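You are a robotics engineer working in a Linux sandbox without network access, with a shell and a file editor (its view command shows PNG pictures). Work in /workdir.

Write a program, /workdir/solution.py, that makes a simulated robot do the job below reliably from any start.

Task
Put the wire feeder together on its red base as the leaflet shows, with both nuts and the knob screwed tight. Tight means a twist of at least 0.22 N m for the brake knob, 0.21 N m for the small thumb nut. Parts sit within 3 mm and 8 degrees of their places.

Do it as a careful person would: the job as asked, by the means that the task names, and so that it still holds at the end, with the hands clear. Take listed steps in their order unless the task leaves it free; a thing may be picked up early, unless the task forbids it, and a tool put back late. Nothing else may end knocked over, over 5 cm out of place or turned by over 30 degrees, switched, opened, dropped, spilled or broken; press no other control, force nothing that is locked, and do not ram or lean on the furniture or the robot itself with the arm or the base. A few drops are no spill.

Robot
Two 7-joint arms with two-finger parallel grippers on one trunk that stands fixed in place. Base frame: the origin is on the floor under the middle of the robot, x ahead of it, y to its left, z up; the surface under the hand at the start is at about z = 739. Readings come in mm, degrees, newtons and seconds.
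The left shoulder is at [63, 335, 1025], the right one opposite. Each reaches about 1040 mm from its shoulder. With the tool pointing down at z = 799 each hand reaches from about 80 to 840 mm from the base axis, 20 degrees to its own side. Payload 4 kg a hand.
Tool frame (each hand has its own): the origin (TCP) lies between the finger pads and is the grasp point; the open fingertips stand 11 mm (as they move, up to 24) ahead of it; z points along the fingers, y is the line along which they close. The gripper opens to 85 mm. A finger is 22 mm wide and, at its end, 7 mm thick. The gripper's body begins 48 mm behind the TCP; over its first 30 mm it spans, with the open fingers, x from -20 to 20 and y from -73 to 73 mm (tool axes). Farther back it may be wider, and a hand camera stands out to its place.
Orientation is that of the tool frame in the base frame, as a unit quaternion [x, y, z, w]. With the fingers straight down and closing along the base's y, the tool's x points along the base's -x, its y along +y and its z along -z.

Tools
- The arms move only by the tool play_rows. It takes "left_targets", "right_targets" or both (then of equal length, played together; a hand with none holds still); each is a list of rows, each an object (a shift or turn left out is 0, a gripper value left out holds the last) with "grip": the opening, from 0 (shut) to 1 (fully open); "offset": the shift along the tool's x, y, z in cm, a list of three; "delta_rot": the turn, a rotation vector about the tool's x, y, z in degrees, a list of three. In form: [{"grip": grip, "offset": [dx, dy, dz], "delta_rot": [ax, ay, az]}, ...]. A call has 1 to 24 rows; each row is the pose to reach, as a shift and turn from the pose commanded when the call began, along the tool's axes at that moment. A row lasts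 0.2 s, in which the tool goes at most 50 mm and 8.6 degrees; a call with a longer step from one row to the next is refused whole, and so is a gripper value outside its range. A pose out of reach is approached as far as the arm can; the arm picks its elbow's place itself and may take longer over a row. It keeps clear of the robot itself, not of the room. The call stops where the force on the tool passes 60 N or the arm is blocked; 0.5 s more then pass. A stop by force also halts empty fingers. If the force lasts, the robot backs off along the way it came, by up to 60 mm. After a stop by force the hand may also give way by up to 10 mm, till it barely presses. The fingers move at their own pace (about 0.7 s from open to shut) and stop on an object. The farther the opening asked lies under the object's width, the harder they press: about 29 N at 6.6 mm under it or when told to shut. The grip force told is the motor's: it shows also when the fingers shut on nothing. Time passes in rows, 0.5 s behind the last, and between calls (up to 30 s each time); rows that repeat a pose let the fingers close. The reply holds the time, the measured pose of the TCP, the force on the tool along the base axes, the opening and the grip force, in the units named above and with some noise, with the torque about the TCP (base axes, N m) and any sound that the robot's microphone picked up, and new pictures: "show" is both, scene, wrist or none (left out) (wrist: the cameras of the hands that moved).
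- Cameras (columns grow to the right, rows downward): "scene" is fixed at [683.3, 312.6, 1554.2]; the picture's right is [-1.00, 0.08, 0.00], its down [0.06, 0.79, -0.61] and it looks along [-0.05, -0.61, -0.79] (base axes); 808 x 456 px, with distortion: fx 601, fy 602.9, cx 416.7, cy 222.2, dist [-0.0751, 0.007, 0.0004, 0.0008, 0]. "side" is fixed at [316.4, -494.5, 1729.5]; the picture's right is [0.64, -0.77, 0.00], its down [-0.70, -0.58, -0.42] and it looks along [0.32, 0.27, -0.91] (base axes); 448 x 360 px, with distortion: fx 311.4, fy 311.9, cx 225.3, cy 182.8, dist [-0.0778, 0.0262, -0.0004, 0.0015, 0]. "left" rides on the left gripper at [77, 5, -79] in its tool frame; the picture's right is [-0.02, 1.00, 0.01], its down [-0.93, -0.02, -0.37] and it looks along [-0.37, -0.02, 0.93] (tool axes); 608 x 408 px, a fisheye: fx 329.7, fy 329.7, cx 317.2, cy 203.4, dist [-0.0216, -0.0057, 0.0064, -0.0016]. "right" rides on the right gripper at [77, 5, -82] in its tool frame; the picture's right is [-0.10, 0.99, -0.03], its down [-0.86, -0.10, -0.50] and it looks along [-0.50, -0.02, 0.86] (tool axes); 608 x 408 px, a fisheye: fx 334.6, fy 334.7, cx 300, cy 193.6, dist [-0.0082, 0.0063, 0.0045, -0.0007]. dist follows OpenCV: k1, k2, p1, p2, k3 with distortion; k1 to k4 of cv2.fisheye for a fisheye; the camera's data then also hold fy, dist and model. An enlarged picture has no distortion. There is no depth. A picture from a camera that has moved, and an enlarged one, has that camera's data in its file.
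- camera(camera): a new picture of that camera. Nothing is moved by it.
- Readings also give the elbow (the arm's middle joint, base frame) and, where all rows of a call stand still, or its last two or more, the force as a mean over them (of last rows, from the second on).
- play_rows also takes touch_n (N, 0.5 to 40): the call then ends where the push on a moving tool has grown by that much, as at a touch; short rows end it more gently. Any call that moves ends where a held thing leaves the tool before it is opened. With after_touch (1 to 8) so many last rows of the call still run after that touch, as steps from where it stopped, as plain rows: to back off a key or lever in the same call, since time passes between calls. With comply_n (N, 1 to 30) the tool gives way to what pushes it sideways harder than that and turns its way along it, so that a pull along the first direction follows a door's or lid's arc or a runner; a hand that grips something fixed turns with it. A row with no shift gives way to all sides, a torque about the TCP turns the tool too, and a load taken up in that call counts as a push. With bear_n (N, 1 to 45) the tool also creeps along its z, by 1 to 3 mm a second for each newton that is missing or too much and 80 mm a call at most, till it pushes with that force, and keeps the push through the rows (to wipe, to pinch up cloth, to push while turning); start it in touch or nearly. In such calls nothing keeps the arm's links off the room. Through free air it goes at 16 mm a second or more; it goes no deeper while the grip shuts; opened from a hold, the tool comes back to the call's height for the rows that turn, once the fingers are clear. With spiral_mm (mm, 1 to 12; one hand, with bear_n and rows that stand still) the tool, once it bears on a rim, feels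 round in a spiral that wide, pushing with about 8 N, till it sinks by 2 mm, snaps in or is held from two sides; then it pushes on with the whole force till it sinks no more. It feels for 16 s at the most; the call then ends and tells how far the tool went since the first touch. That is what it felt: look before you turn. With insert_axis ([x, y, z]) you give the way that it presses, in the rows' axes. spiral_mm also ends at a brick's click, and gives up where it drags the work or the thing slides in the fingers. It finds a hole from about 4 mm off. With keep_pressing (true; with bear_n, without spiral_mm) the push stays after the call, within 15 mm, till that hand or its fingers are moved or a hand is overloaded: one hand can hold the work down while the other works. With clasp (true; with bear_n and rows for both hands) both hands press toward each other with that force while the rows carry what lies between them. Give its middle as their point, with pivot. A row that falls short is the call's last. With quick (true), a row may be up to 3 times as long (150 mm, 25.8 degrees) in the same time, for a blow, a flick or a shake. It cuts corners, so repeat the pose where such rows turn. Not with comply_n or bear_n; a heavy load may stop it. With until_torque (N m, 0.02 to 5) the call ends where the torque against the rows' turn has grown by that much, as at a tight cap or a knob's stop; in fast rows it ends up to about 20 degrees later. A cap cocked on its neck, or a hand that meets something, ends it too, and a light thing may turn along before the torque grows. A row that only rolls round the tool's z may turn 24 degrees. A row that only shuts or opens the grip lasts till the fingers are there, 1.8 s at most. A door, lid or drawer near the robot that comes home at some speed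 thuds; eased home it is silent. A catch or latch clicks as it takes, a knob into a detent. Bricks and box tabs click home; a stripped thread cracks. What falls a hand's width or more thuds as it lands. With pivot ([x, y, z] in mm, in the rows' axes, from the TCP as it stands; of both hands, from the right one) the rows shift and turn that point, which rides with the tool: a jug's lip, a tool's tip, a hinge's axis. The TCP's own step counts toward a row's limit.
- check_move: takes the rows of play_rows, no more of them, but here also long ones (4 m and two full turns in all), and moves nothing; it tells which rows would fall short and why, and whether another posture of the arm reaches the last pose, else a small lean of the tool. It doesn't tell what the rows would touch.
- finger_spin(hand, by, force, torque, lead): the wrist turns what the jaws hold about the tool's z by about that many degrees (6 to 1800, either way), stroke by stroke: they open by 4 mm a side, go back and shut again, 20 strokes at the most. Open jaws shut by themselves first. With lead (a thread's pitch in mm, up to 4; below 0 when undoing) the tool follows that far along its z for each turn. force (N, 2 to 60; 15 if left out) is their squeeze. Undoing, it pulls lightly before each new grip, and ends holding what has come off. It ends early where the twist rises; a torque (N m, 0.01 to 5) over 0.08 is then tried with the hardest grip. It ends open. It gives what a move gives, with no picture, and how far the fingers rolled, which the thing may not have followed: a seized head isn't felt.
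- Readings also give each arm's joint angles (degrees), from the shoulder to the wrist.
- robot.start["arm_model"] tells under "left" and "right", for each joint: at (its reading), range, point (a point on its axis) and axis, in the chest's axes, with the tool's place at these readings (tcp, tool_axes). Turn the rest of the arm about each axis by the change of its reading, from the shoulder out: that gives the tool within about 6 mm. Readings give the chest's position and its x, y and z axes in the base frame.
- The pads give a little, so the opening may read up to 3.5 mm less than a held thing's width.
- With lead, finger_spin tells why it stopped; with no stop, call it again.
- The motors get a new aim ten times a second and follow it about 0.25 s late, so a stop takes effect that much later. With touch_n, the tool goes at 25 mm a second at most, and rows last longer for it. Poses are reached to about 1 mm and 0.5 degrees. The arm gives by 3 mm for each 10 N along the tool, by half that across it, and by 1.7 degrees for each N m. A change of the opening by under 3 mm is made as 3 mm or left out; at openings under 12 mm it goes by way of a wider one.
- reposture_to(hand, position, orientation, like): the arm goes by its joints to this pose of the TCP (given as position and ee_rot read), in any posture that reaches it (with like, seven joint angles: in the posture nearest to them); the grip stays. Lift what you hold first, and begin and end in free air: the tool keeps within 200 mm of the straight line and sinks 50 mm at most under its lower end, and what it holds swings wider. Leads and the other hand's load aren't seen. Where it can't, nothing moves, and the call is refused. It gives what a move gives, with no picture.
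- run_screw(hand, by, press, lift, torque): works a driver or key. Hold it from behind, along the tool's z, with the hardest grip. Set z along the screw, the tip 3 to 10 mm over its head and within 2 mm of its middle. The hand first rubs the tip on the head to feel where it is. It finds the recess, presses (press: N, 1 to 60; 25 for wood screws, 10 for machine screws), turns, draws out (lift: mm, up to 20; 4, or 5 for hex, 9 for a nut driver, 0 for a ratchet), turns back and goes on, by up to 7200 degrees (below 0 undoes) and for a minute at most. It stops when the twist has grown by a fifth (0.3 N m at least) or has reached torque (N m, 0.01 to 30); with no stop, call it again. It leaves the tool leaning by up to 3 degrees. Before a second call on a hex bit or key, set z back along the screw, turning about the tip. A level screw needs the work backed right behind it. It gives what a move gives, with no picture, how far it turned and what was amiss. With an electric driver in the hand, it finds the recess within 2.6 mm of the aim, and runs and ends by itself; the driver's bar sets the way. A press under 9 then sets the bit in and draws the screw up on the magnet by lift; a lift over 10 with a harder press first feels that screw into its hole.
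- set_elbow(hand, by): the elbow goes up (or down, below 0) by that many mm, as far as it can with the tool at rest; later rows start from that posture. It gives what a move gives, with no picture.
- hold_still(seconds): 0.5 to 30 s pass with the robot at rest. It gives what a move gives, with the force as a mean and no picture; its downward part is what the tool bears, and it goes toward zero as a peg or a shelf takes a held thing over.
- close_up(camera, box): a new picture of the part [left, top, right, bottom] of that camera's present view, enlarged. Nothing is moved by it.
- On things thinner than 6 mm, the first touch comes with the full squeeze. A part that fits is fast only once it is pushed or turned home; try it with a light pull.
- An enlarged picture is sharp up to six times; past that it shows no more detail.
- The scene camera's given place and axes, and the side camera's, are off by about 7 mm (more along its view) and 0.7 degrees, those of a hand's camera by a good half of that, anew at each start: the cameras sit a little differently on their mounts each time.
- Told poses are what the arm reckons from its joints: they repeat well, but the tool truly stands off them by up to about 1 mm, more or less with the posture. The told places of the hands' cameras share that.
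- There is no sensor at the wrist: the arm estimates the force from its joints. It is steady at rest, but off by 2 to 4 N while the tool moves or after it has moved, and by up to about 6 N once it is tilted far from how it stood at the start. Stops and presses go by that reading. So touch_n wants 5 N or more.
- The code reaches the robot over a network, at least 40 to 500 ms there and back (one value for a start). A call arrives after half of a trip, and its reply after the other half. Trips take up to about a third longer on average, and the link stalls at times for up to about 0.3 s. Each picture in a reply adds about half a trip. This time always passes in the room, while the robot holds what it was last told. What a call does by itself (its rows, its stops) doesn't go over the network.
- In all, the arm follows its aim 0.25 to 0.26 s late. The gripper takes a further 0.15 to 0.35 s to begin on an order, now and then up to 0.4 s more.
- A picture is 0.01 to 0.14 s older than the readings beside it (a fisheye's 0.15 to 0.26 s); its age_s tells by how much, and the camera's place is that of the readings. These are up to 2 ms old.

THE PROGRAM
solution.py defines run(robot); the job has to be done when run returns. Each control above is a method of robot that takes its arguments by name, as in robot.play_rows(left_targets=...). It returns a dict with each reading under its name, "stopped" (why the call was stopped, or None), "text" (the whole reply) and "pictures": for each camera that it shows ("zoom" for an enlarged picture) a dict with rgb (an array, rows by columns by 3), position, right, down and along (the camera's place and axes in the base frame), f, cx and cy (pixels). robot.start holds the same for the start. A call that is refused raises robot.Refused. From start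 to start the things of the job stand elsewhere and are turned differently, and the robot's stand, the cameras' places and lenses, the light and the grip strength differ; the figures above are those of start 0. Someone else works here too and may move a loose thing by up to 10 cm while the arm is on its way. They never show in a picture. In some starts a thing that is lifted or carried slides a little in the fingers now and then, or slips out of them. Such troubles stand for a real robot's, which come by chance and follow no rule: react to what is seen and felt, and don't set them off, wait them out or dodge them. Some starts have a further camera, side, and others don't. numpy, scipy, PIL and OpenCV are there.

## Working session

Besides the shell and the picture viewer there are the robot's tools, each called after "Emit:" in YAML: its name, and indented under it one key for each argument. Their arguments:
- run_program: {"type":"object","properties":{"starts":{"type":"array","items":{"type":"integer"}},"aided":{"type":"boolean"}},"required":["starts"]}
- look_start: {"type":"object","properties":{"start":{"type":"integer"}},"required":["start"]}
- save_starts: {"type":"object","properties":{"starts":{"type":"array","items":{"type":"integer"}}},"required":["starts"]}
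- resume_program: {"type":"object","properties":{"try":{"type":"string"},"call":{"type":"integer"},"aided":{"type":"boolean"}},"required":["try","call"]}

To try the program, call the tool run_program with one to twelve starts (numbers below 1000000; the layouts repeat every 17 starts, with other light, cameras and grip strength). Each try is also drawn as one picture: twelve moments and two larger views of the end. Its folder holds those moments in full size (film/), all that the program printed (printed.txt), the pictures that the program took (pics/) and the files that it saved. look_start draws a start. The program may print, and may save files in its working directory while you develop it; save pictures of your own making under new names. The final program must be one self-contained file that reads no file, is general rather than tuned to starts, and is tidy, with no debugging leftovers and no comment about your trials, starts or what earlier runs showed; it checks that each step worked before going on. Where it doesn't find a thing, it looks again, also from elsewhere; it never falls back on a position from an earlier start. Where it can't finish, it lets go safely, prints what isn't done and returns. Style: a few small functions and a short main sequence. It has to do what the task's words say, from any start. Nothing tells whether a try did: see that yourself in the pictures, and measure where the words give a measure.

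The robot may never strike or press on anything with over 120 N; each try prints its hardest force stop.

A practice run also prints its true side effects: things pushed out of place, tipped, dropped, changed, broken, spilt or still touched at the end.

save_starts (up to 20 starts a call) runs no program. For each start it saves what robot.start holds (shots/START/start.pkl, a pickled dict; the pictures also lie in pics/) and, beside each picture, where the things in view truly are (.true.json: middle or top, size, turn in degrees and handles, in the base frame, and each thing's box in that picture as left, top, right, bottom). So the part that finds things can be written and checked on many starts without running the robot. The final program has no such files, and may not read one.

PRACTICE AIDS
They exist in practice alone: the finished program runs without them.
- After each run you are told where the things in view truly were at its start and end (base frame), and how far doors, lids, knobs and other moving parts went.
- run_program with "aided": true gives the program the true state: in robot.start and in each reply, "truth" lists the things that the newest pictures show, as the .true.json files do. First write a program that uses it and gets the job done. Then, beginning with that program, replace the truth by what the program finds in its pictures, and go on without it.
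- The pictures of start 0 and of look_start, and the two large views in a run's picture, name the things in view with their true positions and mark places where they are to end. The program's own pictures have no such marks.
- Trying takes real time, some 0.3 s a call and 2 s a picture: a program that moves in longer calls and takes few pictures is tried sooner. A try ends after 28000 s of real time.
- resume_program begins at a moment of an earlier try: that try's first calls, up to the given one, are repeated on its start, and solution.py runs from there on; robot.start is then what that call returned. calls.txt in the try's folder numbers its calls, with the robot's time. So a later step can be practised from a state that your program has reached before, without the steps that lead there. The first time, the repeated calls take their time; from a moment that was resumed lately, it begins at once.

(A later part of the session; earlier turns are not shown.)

View /workdir/view/m0.png

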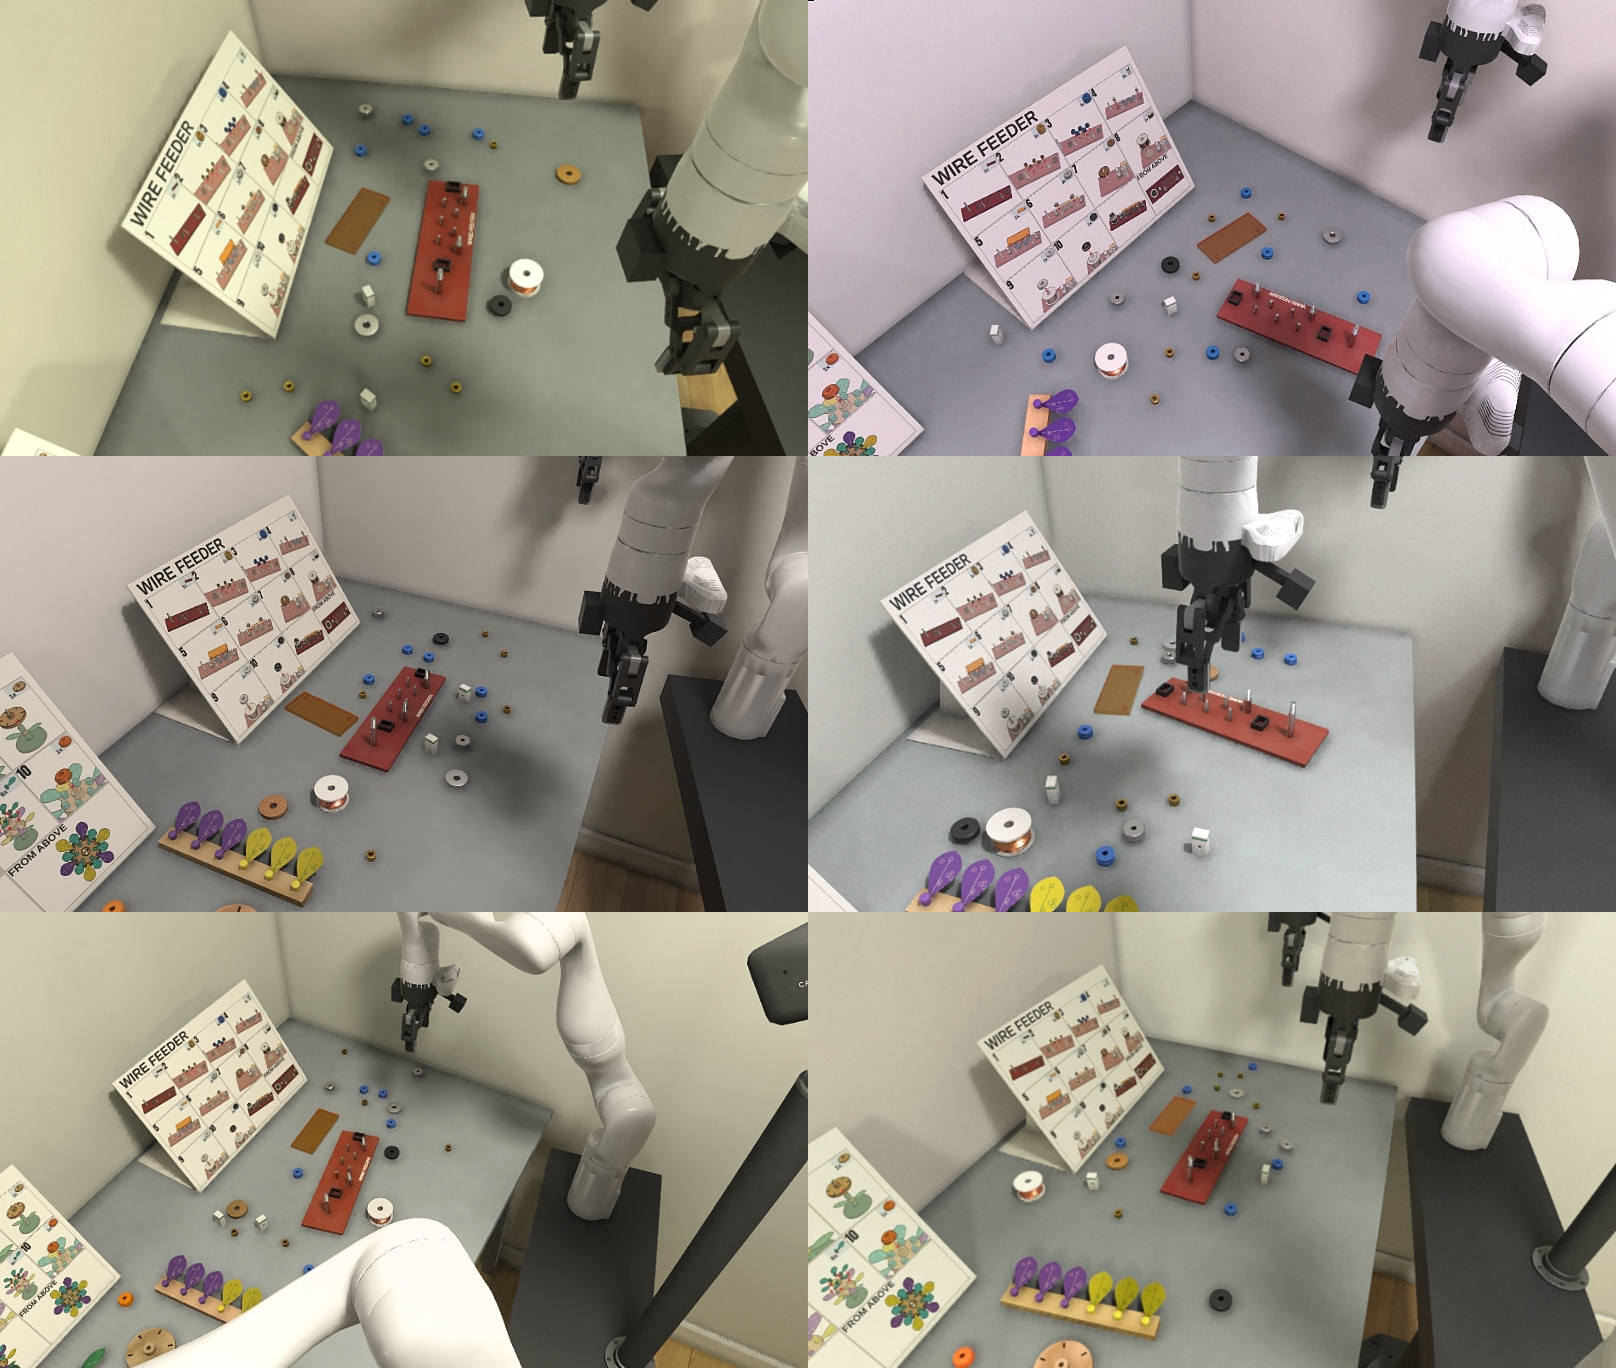

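View /workdir/view/m1.png

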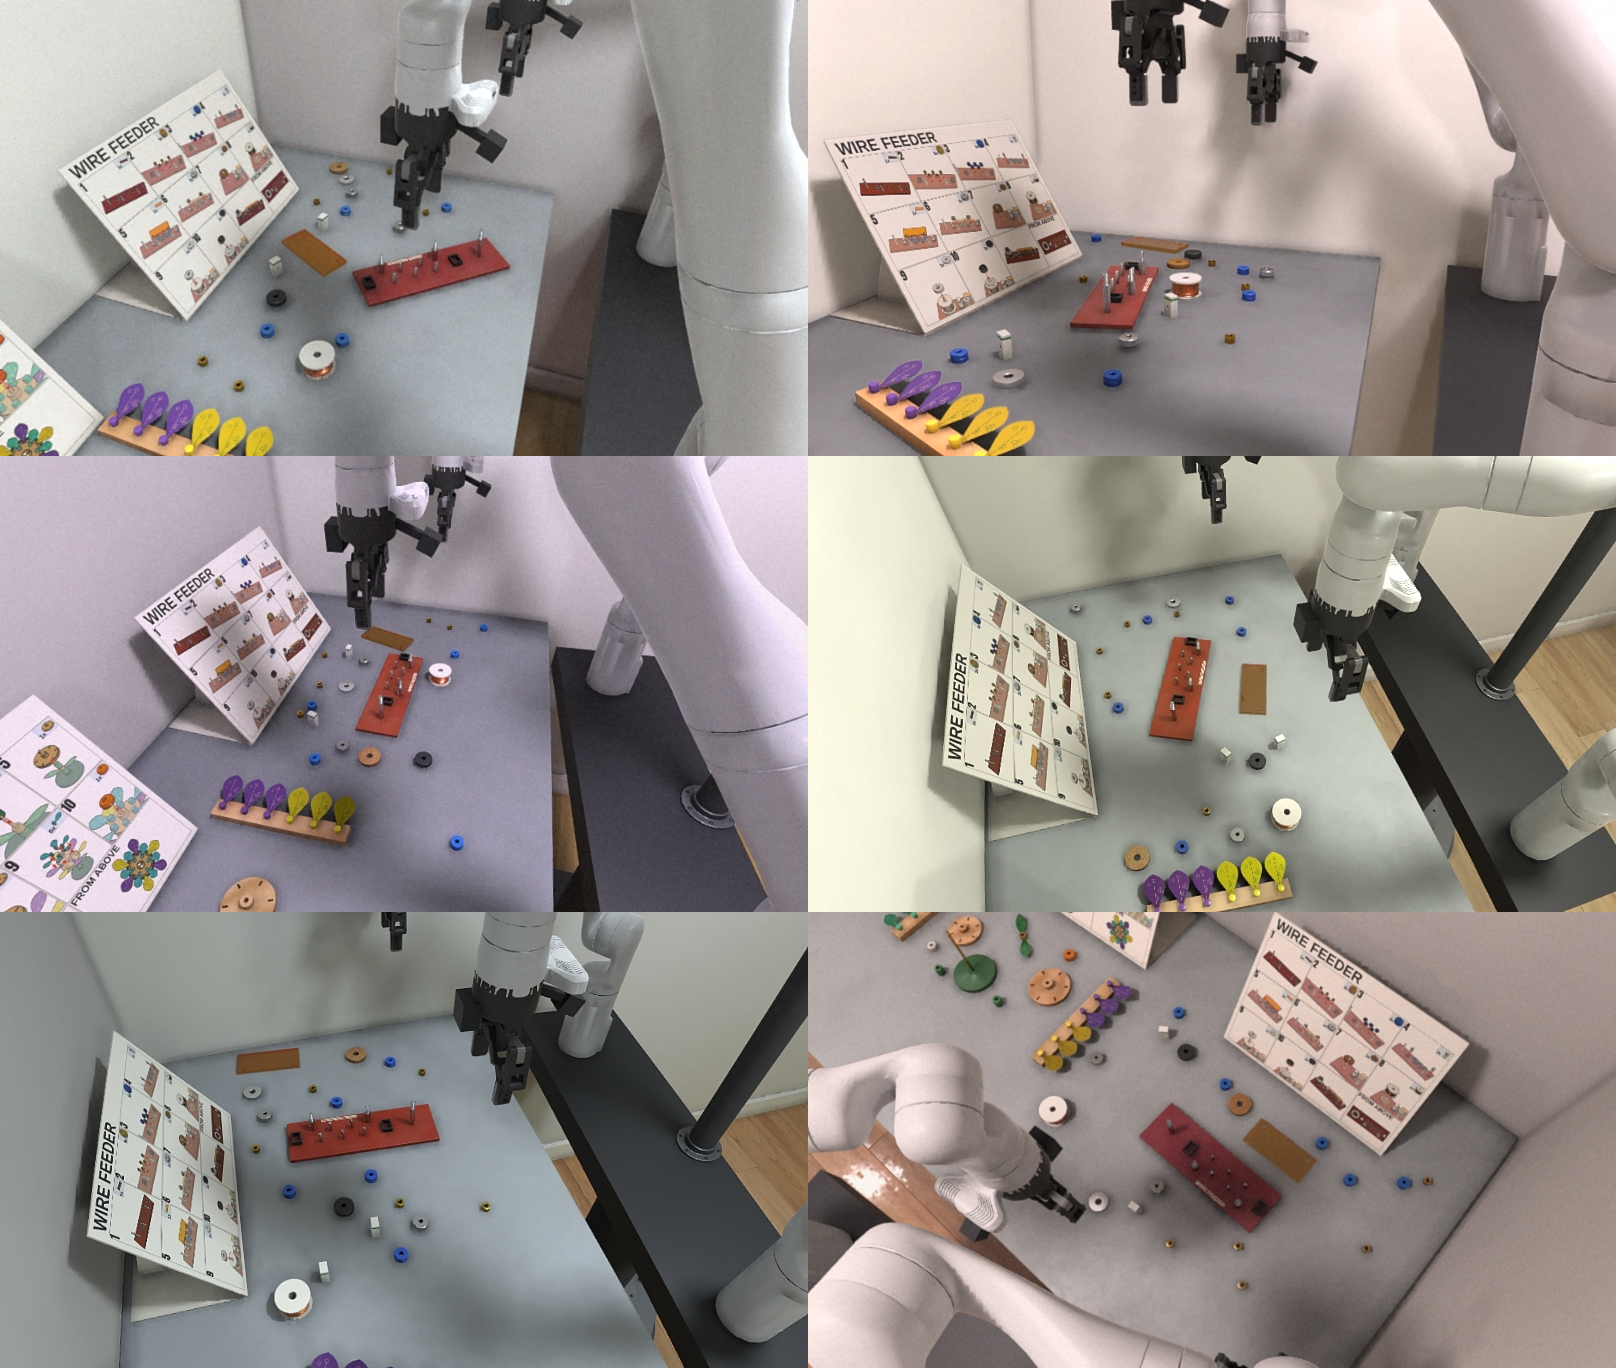

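View /workdir/view/m2.png

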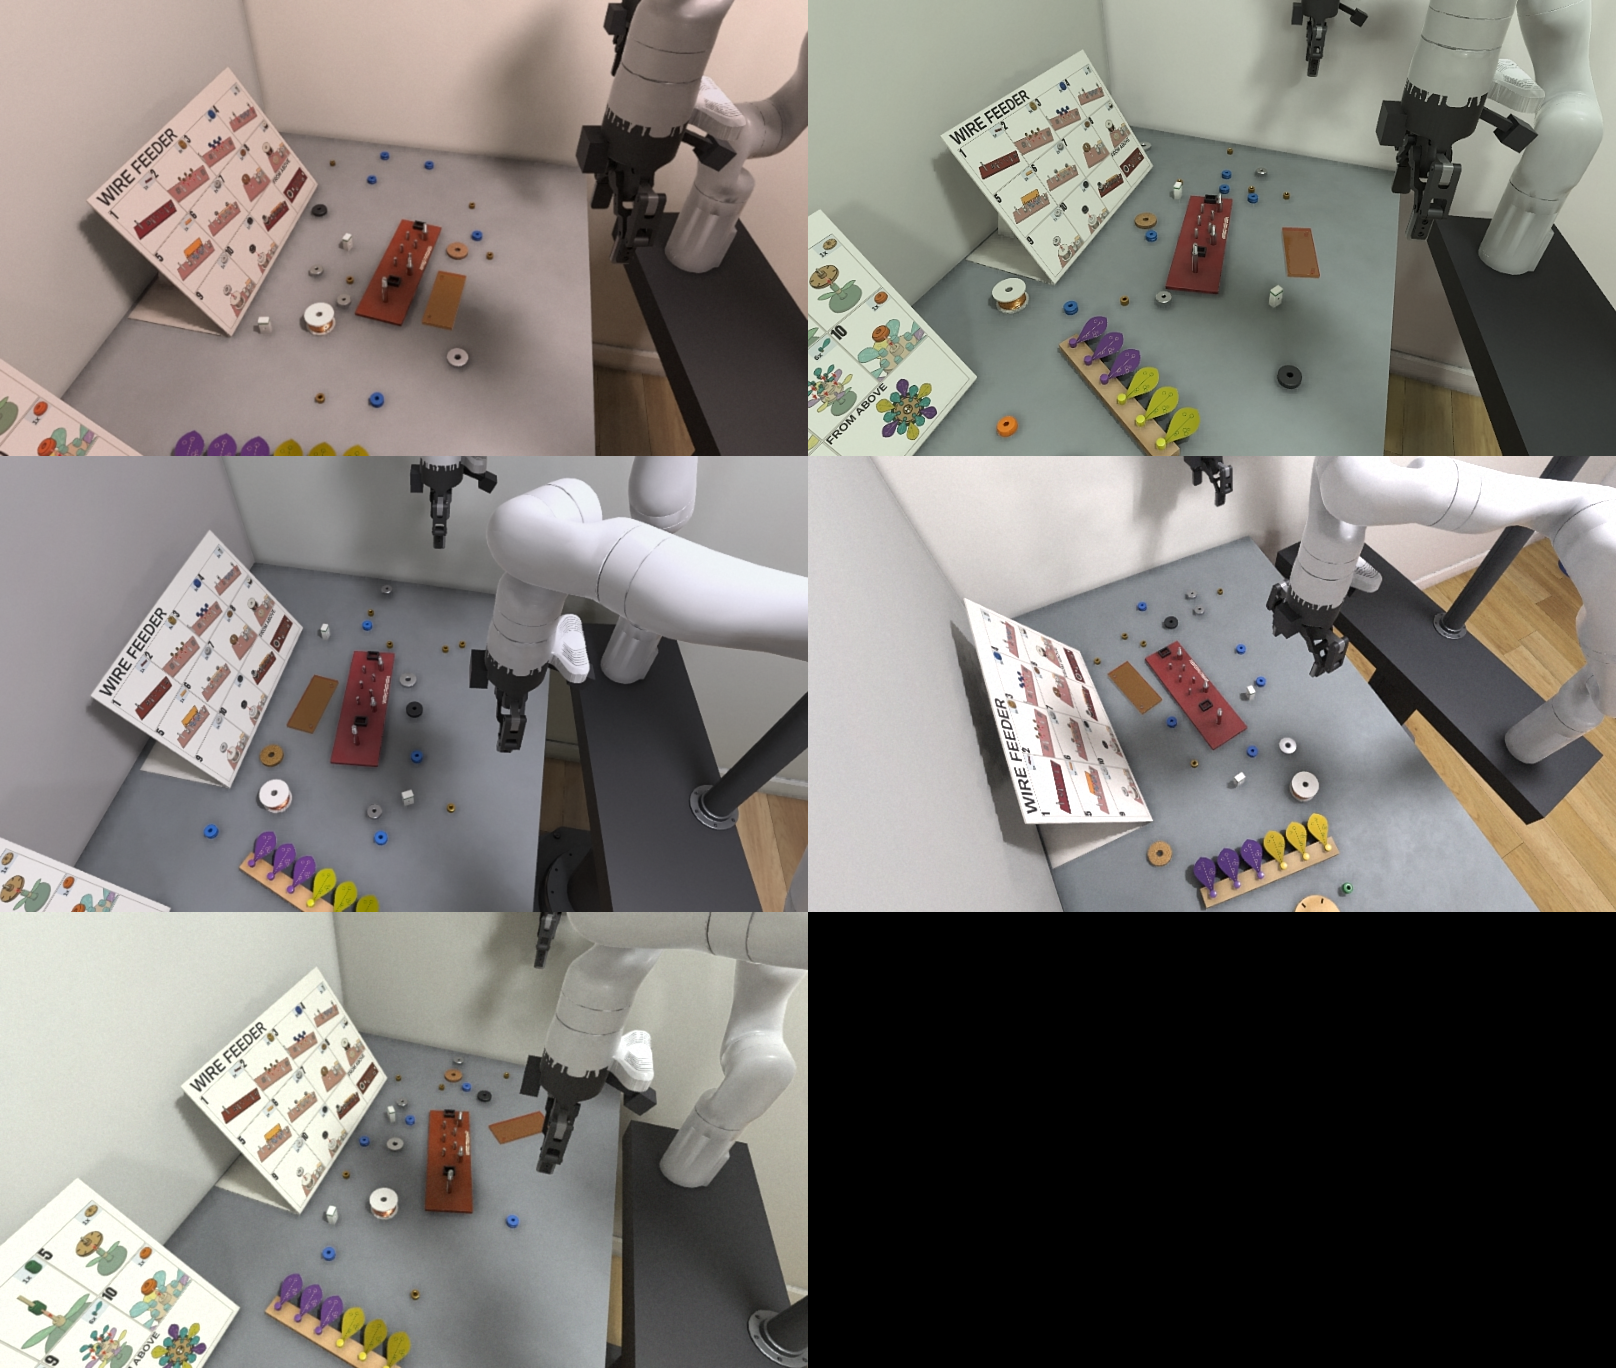

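```bash
cd /workdir; python3 -c "
import json,glob
for s in range(17):
    T={}
    for f in glob.glob(f'shots/{s}/pics/*.true.json'):
        for t in json.load(open(f))['things']:
            T[(t['name'],tuple(t.get('centre',t.get('top',[]))))]=t
    print('---',s, len(T))
    for k,t in sorted(T.items()):
        if s<2 or t['name'] in('feeder base',) or t['tilt']!=0: print('  ',{a:b for a,b in t.items() if a!='box'})
"
```

```text
--- 0 16
   {'name': 'brass bush', 'centre': [473.0, -509.0, 744.0], 'size': [14.0, 14.0, 10.0], 'yaw': -50.0, 'tilt': 0, 'foot_top_z': [739.0, 749.0]}
   {'name': 'brass bush', 'centre': [601.0, -31.0, 744.0], 'size': [14.0, 14.0, 10.0], 'yaw': 10.0, 'tilt': 0, 'foot_top_z': [739.0, 749.0]}
   {'name': 'brass bush', 'centre': [640.0, -75.0, 744.0], 'size': [14.0, 14.0, 10.0], 'yaw': 81.0, 'tilt': 0, 'foot_top_z': [739.0, 749.0]}
   {'name': 'brass bush', 'centre': [838.0, -50.0, 744.0], 'size': [14.0, 14.0, 10.0], 'yaw': -97.0, 'tilt': 0, 'foot_top_z': [739.0, 749.0]}
   {'name': 'brass bush', 'centre': [898.0, -39.0, 744.0], 'size': [14.0, 14.0, 10.0], 'yaw': 69.0, 'tilt': 0, 'foot_top_z': [739.0, 749.0]}
   {'name': 'cork brake ring', 'centre': [347.0, -423.0, 744.0], 'size': [44.0, 44.0, 9.0], 'yaw': 24.0, 'tilt': 0, 'foot_top_z': [739.0, 748.0]}
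   {'name': 'feed spool', 'centre': [472.0, -200.0, 754.0], 'size': [52.0, 52.0, 30.0], 'yaw': 144.0, 'tilt': 0, 'foot_top_z': [739.0, 770.0]}
   {'name': 'feeder base', 'centre': [590.0, -281.0, 776.0], 'size': [277.0, 91.0, 73.0], 'yaw': -102.0, 'tilt': 0, 'foot_top_z': [739.0, 812.0]}
   {'name': 'grooved roller', 'centre': [498.0, -540.0, 745.0], 'size': [22.0, 22.0, 12.0], 'yaw': 80.0, 'tilt': 0, 'foot_top_z': [739.0, 751.0]}
   {'name': 'grooved roller', 'centre': [602.0, -559.0, 745.0], 'size': [22.0, 22.0, 12.0], 'yaw': -139.0, 'tilt': 0, 'foot_top_z': [739.0, 751.0]}
   {'name': 'grooved roller', 'centre': [633.0, -592.0, 745.0], 'size': [22.0, 22.0, 12.0], 'yaw': 120.0, 'tilt': 0, 'foot_top_z': [739.0, 751.0]}
   {'name': 'grooved roller', 'centre': [709.0, -262.0, 745.0], 'size': [22.0, 22.0, 12.0], 'yaw': -45.0, 'tilt': 0, 'foot_top_z': [739.0, 751.0]}
   {'name': 'grooved roller', 'centre': [727.0, -512.0, 745.0], 'size': [22.0, 22.0, 12.0], 'yaw': 156.0, 'tilt': 0, 'foot_top_z': [739.0, 751.0]}
   {'name': 'wide pressure ring', 'centre': [725.0, -140.0, 744.0], 'size': [36.0, 36.0, 9.0], 'yaw': -93.0, 'tilt': 0, 'foot_top_z': [739.0, 748.0]}
   {'name': 'wire guide', 'centre': [720.0, -185.0, 756.0], 'size': [12.0, 18.0, 34.0], 'yaw': -156.0, 'tilt': 0, 'foot_top_z': [739.0, 774.0]}
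   {'name': 'wire guide', 'centre': [725.0, -18.0, 756.0], 'size': [12.0, 18.0, 34.0], 'yaw': 47.0, 'tilt': 0, 'foot_top_z': [739.0, 774.0]}
--- 1 16
   {'name': 'brass bush', 'centre': [658.0, -481.0, 755.0], 'size': [13.0, 13.0, 10.0], 'yaw': 135.0, 'tilt': 0, 'foot_top_z': [750.0, 759.0]}
   {'name': 'brass bush', 'centre': [696.0, -47.0, 755.0], 'size': [13.0, 13.0, 10.0], 'yaw': 140.0, 'tilt': 0, 'foot_top_z': [750.0, 759.0]}
   {'name': 'brass bush', 'centre': [713.0, -129.0, 755.0], 'size': [13.0, 13.0, 10.0], 'yaw': 84.0, 'tilt': 0, 'foot_top_z': [750.0, 759.0]}
   {'name': 'brass bush', 'centre': [743.0, -284.0, 755.0], 'size': [13.0, 13.0, 10.0], 'yaw': -139.0, 'tilt': 0, 'foot_top_z': [750.0, 759.0]}
   {'name': 'brass bush', 'centre': [778.0, -419.0, 755.0], 'size': [13.0, 13.0, 10.0], 'yaw': -104.0, 'tilt': 0, 'foot_top_z': [750.0, 759.0]}
   {'name': 'cork brake ring', 'centre': [383.0, -464.0, 754.0], 'size': [42.0, 42.0, 9.0], 'yaw': 164.0, 'tilt': 0, 'foot_top_z': [750.0, 759.0]}
   {'name': 'feed spool', 'centre': [786.0, -72.0, 764.0], 'size': [50.0, 50.0, 29.0], 'yaw': 67.0, 'tilt': 0, 'foot_top_z': [750.0, 779.0]}
   {'name': 'feeder base', 'centre': [542.0, -265.0, 784.0], 'size': [263.0, 86.0, 69.0], 'yaw': -1.0, 'tilt': 0, 'foot_top_z': [750.0, 819.0]}
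   {'name': 'grooved roller', 'centre': [461.0, -366.0, 756.0], 'size': [21.0, 21.0, 11.0], 'yaw': 76.0, 'tilt': 0, 'foot_top_z': [750.0, 761.0]}
   {'name': 'grooved roller', 'centre': [649.0, -385.0, 756.0], 'size': [21.0, 21.0, 11.0], 'yaw': 63.0, 'tilt': 0, 'foot_top_z': [750.0, 761.0]}
   {'name': 'grooved roller', 'centre': [650.0, -158.0, 756.0], 'size': [21.0, 21.0, 11.0], 'yaw': 150.0, 'tilt': 0, 'foot_top_z': [750.0, 761.0]}
   {'name': 'grooved roller', 'centre': [745.0, -508.0, 756.0], 'size': [21.0, 21.0, 11.0], 'yaw': 101.0, 'tilt': 0, 'foot_top_z': [750.0, 761.0]}
   {'name': 'grooved roller', 'centre': [887.0, -39.0, 756.0], 'size': [21.0, 21.0, 11.0], 'yaw': -159.0, 'tilt': 0, 'foot_top_z': [750.0, 761.0]}
   {'name': 'wide pressure ring', 'centre': [555.0, -475.0, 754.0], 'size': [34.0, 34.0, 9.0], 'yaw': -59.0, 'tilt': 0, 'foot_top_z': [750.0, 759.0]}
   {'name': 'wire guide', 'centre': [750.0, -203.0, 766.0], 'size': [11.0, 17.0, 33.0], 'yaw': 146.0, 'tilt': 0, 'foot_top_z': [750.0, 782.0]}
   {'name': 'wire guide', 'centre': [983.0, -30.0, 766.0], 'size': [11.0, 17.0, 33.0], 'yaw': -153.0, 'tilt': 0, 'foot_top_z': [750.0, 782.0]}
--- 2 16
   {'name': 'feeder base', 'centre': [685.0, -219.0, 774.0], 'size': [281.0, 92.0, 74.0], 'yaw': -102.0, 'tilt': 0, 'foot_top_z': [737.0, 811.0]}
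--- 3 16
   {'name': 'feeder base', 'centre': [571.0, -40.0, 773.0], 'size': [297.0, 97.0, 78.0], 'yaw': -8.0, 'tilt': 0, 'foot_top_z': [734.0, 812.0]}
--- 4 16
   {'name': 'feeder base', 'centre': [583.0, -213.0, 775.0], 'size': [279.0, 91.0, 73.0], 'yaw': -86.0, 'tilt': 0, 'foot_top_z': [739.0, 812.0]}
--- 5 16
   {'name': 'feeder base', 'centre': [587.0, -121.0, 771.0], 'size': [280.0, 91.0, 73.0], 'yaw': -95.0, 'tilt': 0, 'foot_top_z': [734.0, 807.0]}
--- 6 16
   {'name': 'feeder base', 'centre': [483.0, -82.0, 788.0], 'size': [297.0, 97.0, 78.0], 'yaw': 43.0, 'tilt': 0, 'foot_top_z': [748.0, 827.0]}
--- 7 16
   {'name': 'feeder base', 'centre': [665.0, -55.0, 778.0], 'size': [283.0, 92.0, 74.0], 'yaw': -72.0, 'tilt': 0, 'foot_top_z': [741.0, 815.0]}
--- 8 16
   {'name': 'feeder base', 'centre': [553.0, -213.0, 772.0], 'size': [275.0, 90.0, 72.0], 'yaw': -94.0, 'tilt': 0, 'foot_top_z': [736.0, 809.0]}
--- 9 16
   {'name': 'feeder base', 'centre': [624.0, -157.0, 769.0], 'size': [273.0, 89.0, 72.0], 'yaw': -110.0, 'tilt': 0, 'foot_top_z': [733.0, 805.0]}
--- 10 16
   {'name': 'feeder base', 'centre': [599.0, -156.0, 774.0], 'size': [295.0, 97.0, 78.0], 'yaw': 0.0, 'tilt': 0, 'foot_top_z': [735.0, 812.0]}
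--- 11 16
   {'name': 'feeder base', 'centre': [595.0, -152.0, 769.0], 'size': [283.0, 93.0, 74.0], 'yaw': -97.0, 'tilt': 0, 'foot_top_z': [732.0, 806.0]}
--- 12 16
   {'name': 'feeder base', 'centre': [621.0, -288.0, 779.0], 'size': [260.0, 85.0, 68.0], 'yaw': -107.0, 'tilt': 0, 'foot_top_z': [744.0, 813.0]}
--- 13 16
   {'name': 'feeder base', 'centre': [649.0, -310.0, 772.0], 'size': [293.0, 96.0, 77.0], 'yaw': -90.0, 'tilt': 0, 'foot_top_z': [734.0, 811.0]}
--- 14 16
   {'name': 'feeder base', 'centre': [622.0, -200.0, 774.0], 'size': [286.0, 94.0, 75.0], 'yaw': -92.0, 'tilt': 0, 'foot_top_z': [737.0, 812.0]}
--- 15 16
   {'name': 'feeder base', 'centre': [622.0, -195.0, 783.0], 'size': [284.0, 93.0, 75.0], 'yaw': -89.0, 'tilt': 0, 'foot_top_z': [746.0, 821.0]}
--- 16 16
   {'name': 'feeder base', 'centre': [549.0, -204.0, 783.0], 'size': [289.0, 95.0, 76.0], 'yaw': -75.0, 'tilt': 0, 'foot_top_z': [745.0, 821.0]}
```

```bash
cd /workdir; mkdir -p dev; cat > dev/probe_lib.py <<'EOF'
import numpy as np, cv2, json, pickle, math
from scipy.spatial.transform import Rotation as Rot
from PIL import Image

def project(cam, P):
    P=np.atleast_2d(np.asarray(P,float))-cam['position']
    x,y,z=P@cam['right'],P@cam['down'],P@cam['along']
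    m=cam.get('model'); d=cam.get('dist')
    if m=='fisheye':
        r=np.hypot(x,y)+1e-12; t=np.arctan2(r,z)
        td=t*(1+d[0]*t**2+d[1]*t**4+d[2]*t**6+d[3]*t**8)
        a,b=x/r*td,y/r*td
    else:
        a,b=x/z,y/z
        if d is not None:
            r2=a*a+b*b; k=1+d[0]*r2+d[1]*r2**2+d[4]*r2**3
            a,b=a*k+2*d[2]*a*b+d[3]*(r2+2*a*a), b*k+d[2]*(r2+2*b*b)+2*d[3]*a*b
    return np.stack([cam['cx']+cam['f']*a, cam['cy']+cam.get('fy',cam['f'])*b],-1)

def down(yaw=0.0):
    return Rot.from_euler('z',yaw,degrees=True)*Rot.from_quat([0,1,0,0])

class Arm:
    def __init__(s,robot,hand):
        s.r=robot; s.h=hand; s.last=robot.start
        s.p=np.array(robot.start[hand+'_position']); s.R=Rot.from_quat(robot.start[hand+'_ee_rot'])
    def go(s,p=None,R=None,grip=None,step=45,show='none',hold=0,**kw):
        p=s.p if p is None else np.array(p,float); R=s.R if R is None else R
        d=s.R.inv().apply(p-s.p); rv=(s.R.inv()*R).as_rotvec(degrees=True)
        n=max(1,math.ceil(np.linalg.norm(d)/step),math.ceil(np.linalg.norm(rv)/8))
        if n+hold>24:
            s.go(s.p+(p-s.p)/2,s.R*Rot.from_rotvec(rv/2,degrees=True),grip,step); return s.go(p,R,grip,step,show,hold,**kw)
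        rows=[dict(offset=list(d/10*min(1,(i+1)/n)),delta_rot=list(rv*min(1,(i+1)/n))) for i in range(n+hold)]
        if grip is not None:
            for r in rows: r['grip']=grip
        o=s.r.play_rows(**{s.h+'_targets':rows},show=show,**kw)
        s.p,s.R=p,R; s.last=o
        if o['stopped']: s.sync(o)
        return o
    def sync(s,o):
        s.p=np.array(o[s.h+'_position']); s.R=Rot.from_quat(o[s.h+'_ee_rot']); s.last=o

def zoom(robot,name,cam,P,half):
    u,v=project(cam,P)[0]
    h,w=cam['rgb'].shape[:2]
    return robot.close_up(camera=name,box=[int(max(0,u-half)),int(max(0,v-half*h/w)),int(min(w,u+half)),int(min(h,v+half*h/w))])
def info(p): return {a:(b if a!='rgb' else b.shape) for a,b in p.items()}
EOF
cat dev/probe_lib.py > solution.py; cat >> solution.py <<'EOF'

def run(robot):
    print(robot.start.get('truth'))
    a=Arm(robot,'right')
    R=down(-15)*Rot.from_euler('y',-25,degrees=True)
    o=a.go([600,-270,1120],R,show='wrist'); print(o['text'])
    cam=o['pictures']['right']; print(info(cam))
    for box in ([100,0,500,280],[150,30,310,150],[290,30,450,150],[150,130,310,250],[290,130,450,250]):
        z=robot.close_up(camera='right',box=box); print(z['text']); print(info(z['pictures']['zoom']))
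    o=a.go([600,-280,950],down(0),show='wrist'); print(o['text'])
    cam=o['pictures']['right']
    print(o.get('truth'))
    for P in ([590,-281,760],[570,-370,760],[590,-290,760],[610,-190,770],[720,-185,756],[472,-200,754]):
        z=zoom(robot,'right',cam,P,200 if P[1]==-281 else 70)
EOF
```

```text
(no output)
```

Emit:
run_program:
  starts: [0]
  aided: true

```text
start 0: the program crashed; ended at 6 s after 13 calls; force stops 0; side effects: none; picture: runs/002_start0/film.png
truly, at the start (base frame, mm): feeder base middle [590.0, -281.0, 776.0], turned -102.0 degrees; cork brake ring middle [347.0, -423.0, 744.0], turned 24.0 degrees; feed spool middle [472.0, -200.0, 754.0], turned 144.0 degrees; wide pressure ring middle [725.0, -140.0, 744.0], turned -93.0 degrees; brass bush middle [898.0, -39.0, 744.0], turned 69.0 degrees; grooved roller middle [709.0, -262.0, 745.0], turned -45.0 degrees; brass bush middle [601.0, -31.0, 744.0], turned 10.0 degrees; grooved roller middle [727.0, -512.0, 745.0], turned 156.0 degrees; brass bush middle [640.0, -75.0, 744.0], turned 81.0 degrees; grooved roller middle [633.0, -592.0, 745.0], turned 120.0 degrees; brass bush middle [473.0, -509.0, 744.0], turned -50.0 degrees; grooved roller middle [602.0, -559.0, 745.0], turned -139.0 degrees; brass bush middle [838.0, -50.0, 744.0], turned -97.0 degrees; grooved roller middle [498.0, -540.0, 745.0], turned 80.0 degrees; wire guide middle [725.0, -18.0, 756.0], turned 47.0 degrees; wire guide middle [720.0, -185.0, 756.0], turned -156.0 degrees
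truly, at the end (base frame, mm): feeder base middle [590.0, -281.0, 776.0], turned -102.0 degrees; cork brake ring middle [347.0, -423.0, 744.0], turned 24.0 degrees; feed spool middle [472.0, -200.0, 754.0], turned 144.0 degrees; wide pressure ring middle [725.0, -140.0, 744.0], turned -93.0 degrees; brass bush middle [898.0, -39.0, 744.0], turned 69.0 degrees; grooved roller middle [709.0, -262.0, 745.0], turned -45.0 degrees; brass bush middle [601.0, -31.0, 744.0], turned 10.0 degrees; grooved roller middle [727.0, -512.0, 745.0], turned 156.0 degrees; brass bush middle [640.0, -75.0, 744.0], turned 81.0 degrees; grooved roller middle [633.0, -592.0, 745.0], turned 120.0 degrees; brass bush middle [473.0, -509.0, 744.0], turned -50.0 degrees; grooved roller middle [602.0, -559.0, 745.0], turned -139.0 degrees; brass bush middle [838.0, -50.0, 744.0], turned -97.0 degrees; grooved roller middle [498.0, -540.0, 745.0], turned 80.0 degrees; wire guide middle [725.0, -18.0, 756.0], turned 47.0 degrees; wire guide middle [720.0, -185.0, 756.0], turned -156.0 degrees
0, 'tilt': 0, 'foot_top_z': [739.0, 749.0]}, {'name': 'grooved roller', 'centre': [709.0, -262.0, 745.0], 'size': [22.0, 22.0, 12.0], 'yaw': -45.0, 'tilt': 0, 'foot_top_z': [739.0, 751.0]}, {'name': 'brass bush', 'centre': [601.0, -31.0, 744.0], 'size': [14.0, 14.0, 10.0], 'yaw': 10.0, 'tilt': 0, 'foot_top_z': [739.0, 749.0]}, {'name': 'grooved roller', 'centre': [727.0, -512.0, 745.0], 'size': [22.0, 22.0, 12.0], 'yaw': 156.0, 'tilt': 0, 'foot_top_z': [739.0, 751.0]}, {'name': 'brass bush', 'centre': [640.0, -75.0, 744.0], 'size': [14.0, 14.0, 10.0], 'yaw': 81.0, 'tilt': 0, 'foot_top_z': [739.0, 749.0]}, {'name': 'grooved roller', 'centre': [633.0, -592.0, 745.0], 'size': [22.0, 22.0, 12.0], 'yaw': 120.0,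 'tilt': 0, 'foot_top_z': [739.0, 751.0]}, {'name': 'brass bush', 'centre': [473.0, -509.0, 744.0], 'size': [14.0, 14.0, 10.0], 'yaw': -50.0, 'tilt': 0, 'foot_top_z': [739.0, 749.0]}, {'name': 'grooved roller', 'centre': [602.0, -559.0, 745.0], 'size': [22.0, 22.0, 12.0], 'yaw': -139.0, 'tilt': 0, 'foot_top_z': [739.0, 751.0]}, {'name': 'brass bush', 'centre': [838.0, -50.0, 744.0], 'size': [14.0, 14.0, 10.0], 'yaw': -97.0, 'tilt': 0, 'foot_top_z': [739.0, 749.0]}, {'name': 'grooved roller', 'centre': [498.0, -540.0, 745.0], 'size': [22.0, 22.0, 12.0], 'yaw': 80.0, 'tilt': 0, 'foot_top_z': [739.0, 751.0]}, {'name': 'wire guide', 'centre': [725.0, -18.0, 756.0], 'size': [12.0, 18.0, 34.0], 'yaw': 47.0, 'tilt': 0, 'foot_top_z': [739.0, 774.0]}, {'name': 'wire guide', 'centre': [720.0, -185.0, 756.0], 'size': [12.0, 18.0, 34.0], 'yaw': -156.0, 'tilt': 0, 'foot_top_z': [739.0, 774.0]}]
Traceback (most recent call last):
  File "solution.py", line 61, in run
    z=zoom(robot,'right',cam,P,200 if P[1]==-281 else 70)
  File "solution.py", line 46, in zoom
    return robot.close_up(camera=name,box=[int(max(0,u-half)),int(max(0,v-half*h/w)),int(min(w,u+half)),int(min(h,v+half*h/w))])
           ~~~~~~~~~~~~~~^^^^^^^^^^^^^^^^^^^^^^^^^^^^^^^^^^^^^^^^^^^^^^^^^^^^^^^^^^^^^^^^^^^^^^^^^^^^^^^^^^^^^^^^^^^^^^^^^^^^^^^
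Refused: the box must be [left, top, right, bottom]
```

```bash
cd /workdir; ls runs/002_start0 runs/002_start0/*/; cut -c1-600 runs/002_start0/printed.txt | head -60; cat runs/002_start0/calls.txt | cut -c1-200
```

```text
runs/002_start0:
calls.txt
film
film.png
pics
printed.txt
solution.py

runs/002_start0/film/:
00_0s.png
01_0s.png
02_0s.png
03_5s.png
04_5s.png
05_5s.png
06_5s.png
07_5s.png
08_5s.png
09_6s.png
10_6s.png
11_6s.png

runs/002_start0/pics/:
000_left.json
000_left.png
000_right.json
000_right.png
000_scene.json
000_scene.png
000_side.json
000_side.png
001_right.json
001_right.png
002_zoom.json
002_zoom.png
003_zoom.json
003_zoom.png
004_zoom.json
004_zoom.png
005_zoom.json
005_zoom.png
006_zoom.json
006_zoom.png
007_right.json
007_right.png
008_zoom.json
008_zoom.png
009_zoom.json
009_zoom.png
010_zoom.json
010_zoom.png
012_zoom.json
012_zoom.png
013_zoom.json
013_zoom.png
[{'name': 'feeder base', 'centre': [590.0, -281.0, 776.0], 'size': [277.0, 91.0, 73.0], 'yaw': -102.0, 'tilt': 0, 'foot_top_z': [739.0, 812.0]}, {'name': 'cork brake ring', 'centre': [347.0, -423.0, 744.0], 'size': [44.0, 44.0, 9.0], 'yaw': 24.0, 'tilt': 0, 'foot_top_z': [739.0, 748.0]}, {'name': 'feed spool', 'centre': [472.0, -200.0, 754.0], 'size': [52.0, 52.0, 30.0], 'yaw': 144.0, 'tilt': 0, 'foot_top_z': [739.0, 770.0]}, {'name': 'wide pressure ring', 'centre': [725.0, -140.0, 744.0], 'size': [36.0, 36.0, 9.0], 'yaw': -93.0, 'tilt': 0, 'foot_top_z': [739.0, 748.0]}, {'name': 'brass bush',
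time: 1.4
left_position: [455.5, 62.4, 1097.2]
left_ee_rot: [0.0, 1.0, 0.0, 0.0]
left_wrist_force: [-0.5, 0.1, 0.2]
left_ft_torque: [-0.02, -0.06, -0.01]
left_width: 85.2
left_gripper_force: 0.1
left_joint angles: [33.2, 22.9, -1.3, 68.2, 0.5, 88.9, 145.7]
left_elbow: [199.9, 245.0, 1413.0]
right_position: [599.9, -269.5, 1120.9]
right_ee_rot: [0.129, 0.968, -0.029, 0.212]
right_wrist_force: [-1.9, -0.1, -2.6]
right_ft_torque: [-0.05, -0.5, -0.11]
right_width: 85.2
right_gripper_force: 0.1
right_joint angles: [-26.0, 26.3, -62.5, 78.2, 42.6, 73.4, 127.5]
right_elbow: [218.8, -416.9, 1405.0]
right joints allow a turn about the tool's z of: [320.0, -60.0]
chest position: [-0.0, 0.0, 1024.6]
chest axes: [[1.0, 0.0, 0.0], [0.0, 1.0, 0.0], [0.0, 0.0, 1.0]]
{'position': array([ 500. , -237.6, 1163.6]), 'right': array([0.3318, 0.9408, 0.0704]), 'down': array([ 0.5223, -0.2454,  0.8166]), 'along': array([ 0.7855, -0.2342, -0.5728]), 'f': 334.6, 'cx': 300.0, 'cy': 193.6, 'fy': 334.7, 'dist': array([-0.0082,  0.0063,  0.0045, -0.0007]), 'model': 'fisheye', 'age_s': 0.211, 'rgb': (408, 608, 3)}
1.15 times; it has an f, cx and cy of its own
{'position': array([ 499.8, -237.9, 1162.7]), 'right': array([0.3307, 0.9411, 0.0713]), 'down': array([ 0.5203, -0.2448,  0.8182]), 'along': array([ 0.7874, -0.2334, -0.5706]), 'f': 384.6, 'cx': 303.8, 'cy': 392.7, 'age_s': 0.215, 'rgb': (608, 608, 3)}
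3.23 times; it has an f, cx and cy of its own
{'position': array([ 499.7, -238. , 1162.6]), 'right': array([0.3304, 0.9412, 0.0716]), 'down': array([ 0.5199, -0.2447,  0.8185]), 'along': array([ 0.7878, -0.2331, -0.5701]), 'f': 1081.8, 'cx': 572.5, 'cy': 686.9, 'age_s': 0.209, 'rgb': (608, 608, 3)}
3.23 times; it has an f, cx and cy of its own
{'position': array([ 499.6, -238.1, 1162.7]), 'right': array([0.3302, 0.9412, 0.0717]), 'down': array([ 0.5198, -0.2446,  0.8186]), 'along': array([ 0.7879, -0.2329, -0.57  ]), 'f': 1081.8, 'cx': 35.1, 'cy': 686.9, 'age_s': 0.191, 'rgb': (608, 608, 3)}
3.50 times; it has an f, cx and cy of its own
{'position': array([ 499.7, -238. , 1162.7]), 'right': array([0.3301, 0.9412, 0.0717]), 'down': array([ 0.5198, -0.2446,  0.8186]), 'along': array([ 0.788 , -0.2329, -0.5699]), 'f': 1172.2, 'cx': 572.2, 'cy': 317.7, 'age_s': 0.218, 'rgb': (608, 608, 3)}
3.50 times; it has an f, cx and cy of its own
{'position': array([ 499.7, -238. , 1162.7]), 'right': array([0.3302, 0.9412, 0.0718]), 'down': array([ 0.5198, -0.2447,  0.8185]), 'along': array([ 0.7879, -0.2329, -0.57  ]), 'f': 1172.2, 'cx': 35.4, 'cy': 317.7, 'age_s': 0.189, 'rgb': (608, 608, 3)}
time: 4.3
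left_position: [455.4, 62.4, 1097.2]
left_ee_rot: [0.0, 1.0, 0.0, 0.0]
left_wrist_force: [-0.3, -1.2, 0.1]
left_ft_torque: [0.21, 0.05, 0.07]
left_width: 85.2
left_gripper_force: 0.0
left_joint angles: [33.1, 22.9, -1.3, 68.2, 0.5, 88.9, 145.7]
left_elbow: [199.9, 245.0, 1413.0]
right_position: [600.2, -279.7, 950.5]
right_ee_rot: [-0.002, 1.0, 0.001, -0.001]
right_wrist_force: [-1.1, 0.8, 0.8]
right_ft_torque: [-0.05, -0.23, -0.04]
right_width: 85.2
right_gripper_force: 0.1
right_joint angles: [-22.8, 49.0, -60.5, 72.3, 41.6, 81.0, 145.9]
right_elbow: [346.1, -460.1, 1305.0]
right joints allow a turn about the tool's z of: [360.0, -40.0]
chest position: [-0.0, 0.0, 1024.6]
chest axes: [[1.0, 0.0, 0.0], [0.0, 1.0, 0.0], [0.0, 0.0, 1.0]]
[{'name': 'feeder base', 'centre': [590.0, -281.0, 776.0], 'size': [277.0, 91.0, 73.0], 'yaw': -102.0, 'tilt': 0, 'foot_top_z': [739.0, 812.0]}, {'name': 'cork brake ring', 'centre': [347.0, -423.0, 744.0], 'size': [44.0, 44.0, 9.0], 'yaw': 24.0, 'tilt': 0, 'foot_top_z': [739.0, 748.0]}, {'name': 'feed spool', 'centre': [472.0, -200.0, 754.0], 'size': [52.0, 52.0, 30.0], 'yaw': 144.0, 'tilt': 0, 'foot_top_z': [739.0, 770.0]}, {'name': 'wide pressure ring', 'centre': [725.0, -140.0, 744.0], 'size': [36.0, 36.0, 9.0], 'yaw': -93.0, 'tilt': 0, 'foot_top_z': [739.0, 748.0]}, {'name': 'brass bush',
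Traceback (most recent call last):
  File "solution.py", line 61, in run
    z=zoom(robot,'right',cam,P,200 if P[1]==-281 else 70)
1 1.4 s play_rows
2 1.7 s close_up
3 2.0 s close_up
4 2.2 s close_up
5 2.5 s close_up
6 2.8 s close_up
7 4.3 s play_rows
8 4.6 s close_up
9 4.9 s close_up
10 5.1 s close_up
11 5.4 s close_up
12 5.7 s close_up
```

```bash
cd /workdir; cat > dev/mont.py <<'EOF'
import sys, numpy as np, cv2
def mont(ims,nc):
    h=max(i.shape[0] for i in ims); w=max(i.shape[1] for i in ims)
    nr=(len(ims)+nc-1)//nc
    M=np.zeros((nr*h,nc*w,3),np.uint8)
    for k,i in enumerate(ims): M[k//nc*h:k//nc*h+i.shape[0],k%nc*w:k%nc*w+i.shape[1]]=i
    return M
if __name__=='__main__':
    out,nc,sc=sys.argv[1],int(sys.argv[2]),float(sys.argv[3])
    ims=[]
    for f in sys.argv[4:]:
        i=cv2.imread(f); i=cv2.resize(i,None,fx=sc,fy=sc,interpolation=cv2.INTER_AREA if sc<1 else cv2.INTER_CUBIC)
        cv2.putText(i,f.split('/')[-1][:-4],(2,12),0,0.4,(0,255,255),1); ims.append(i)
    cv2.imwrite(out,mont(ims,nc))
EOF
P=runs/002_start0/pics; python3 dev/mont.py view/a.png 2 1 $P/00[2-5]_zoom.png; python3 dev/mont.py view/b.png 3 0.9 $P/007_right.png $P/00[89]_zoom.png $P/01*_zoom.png
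```

```text
(no output)
```

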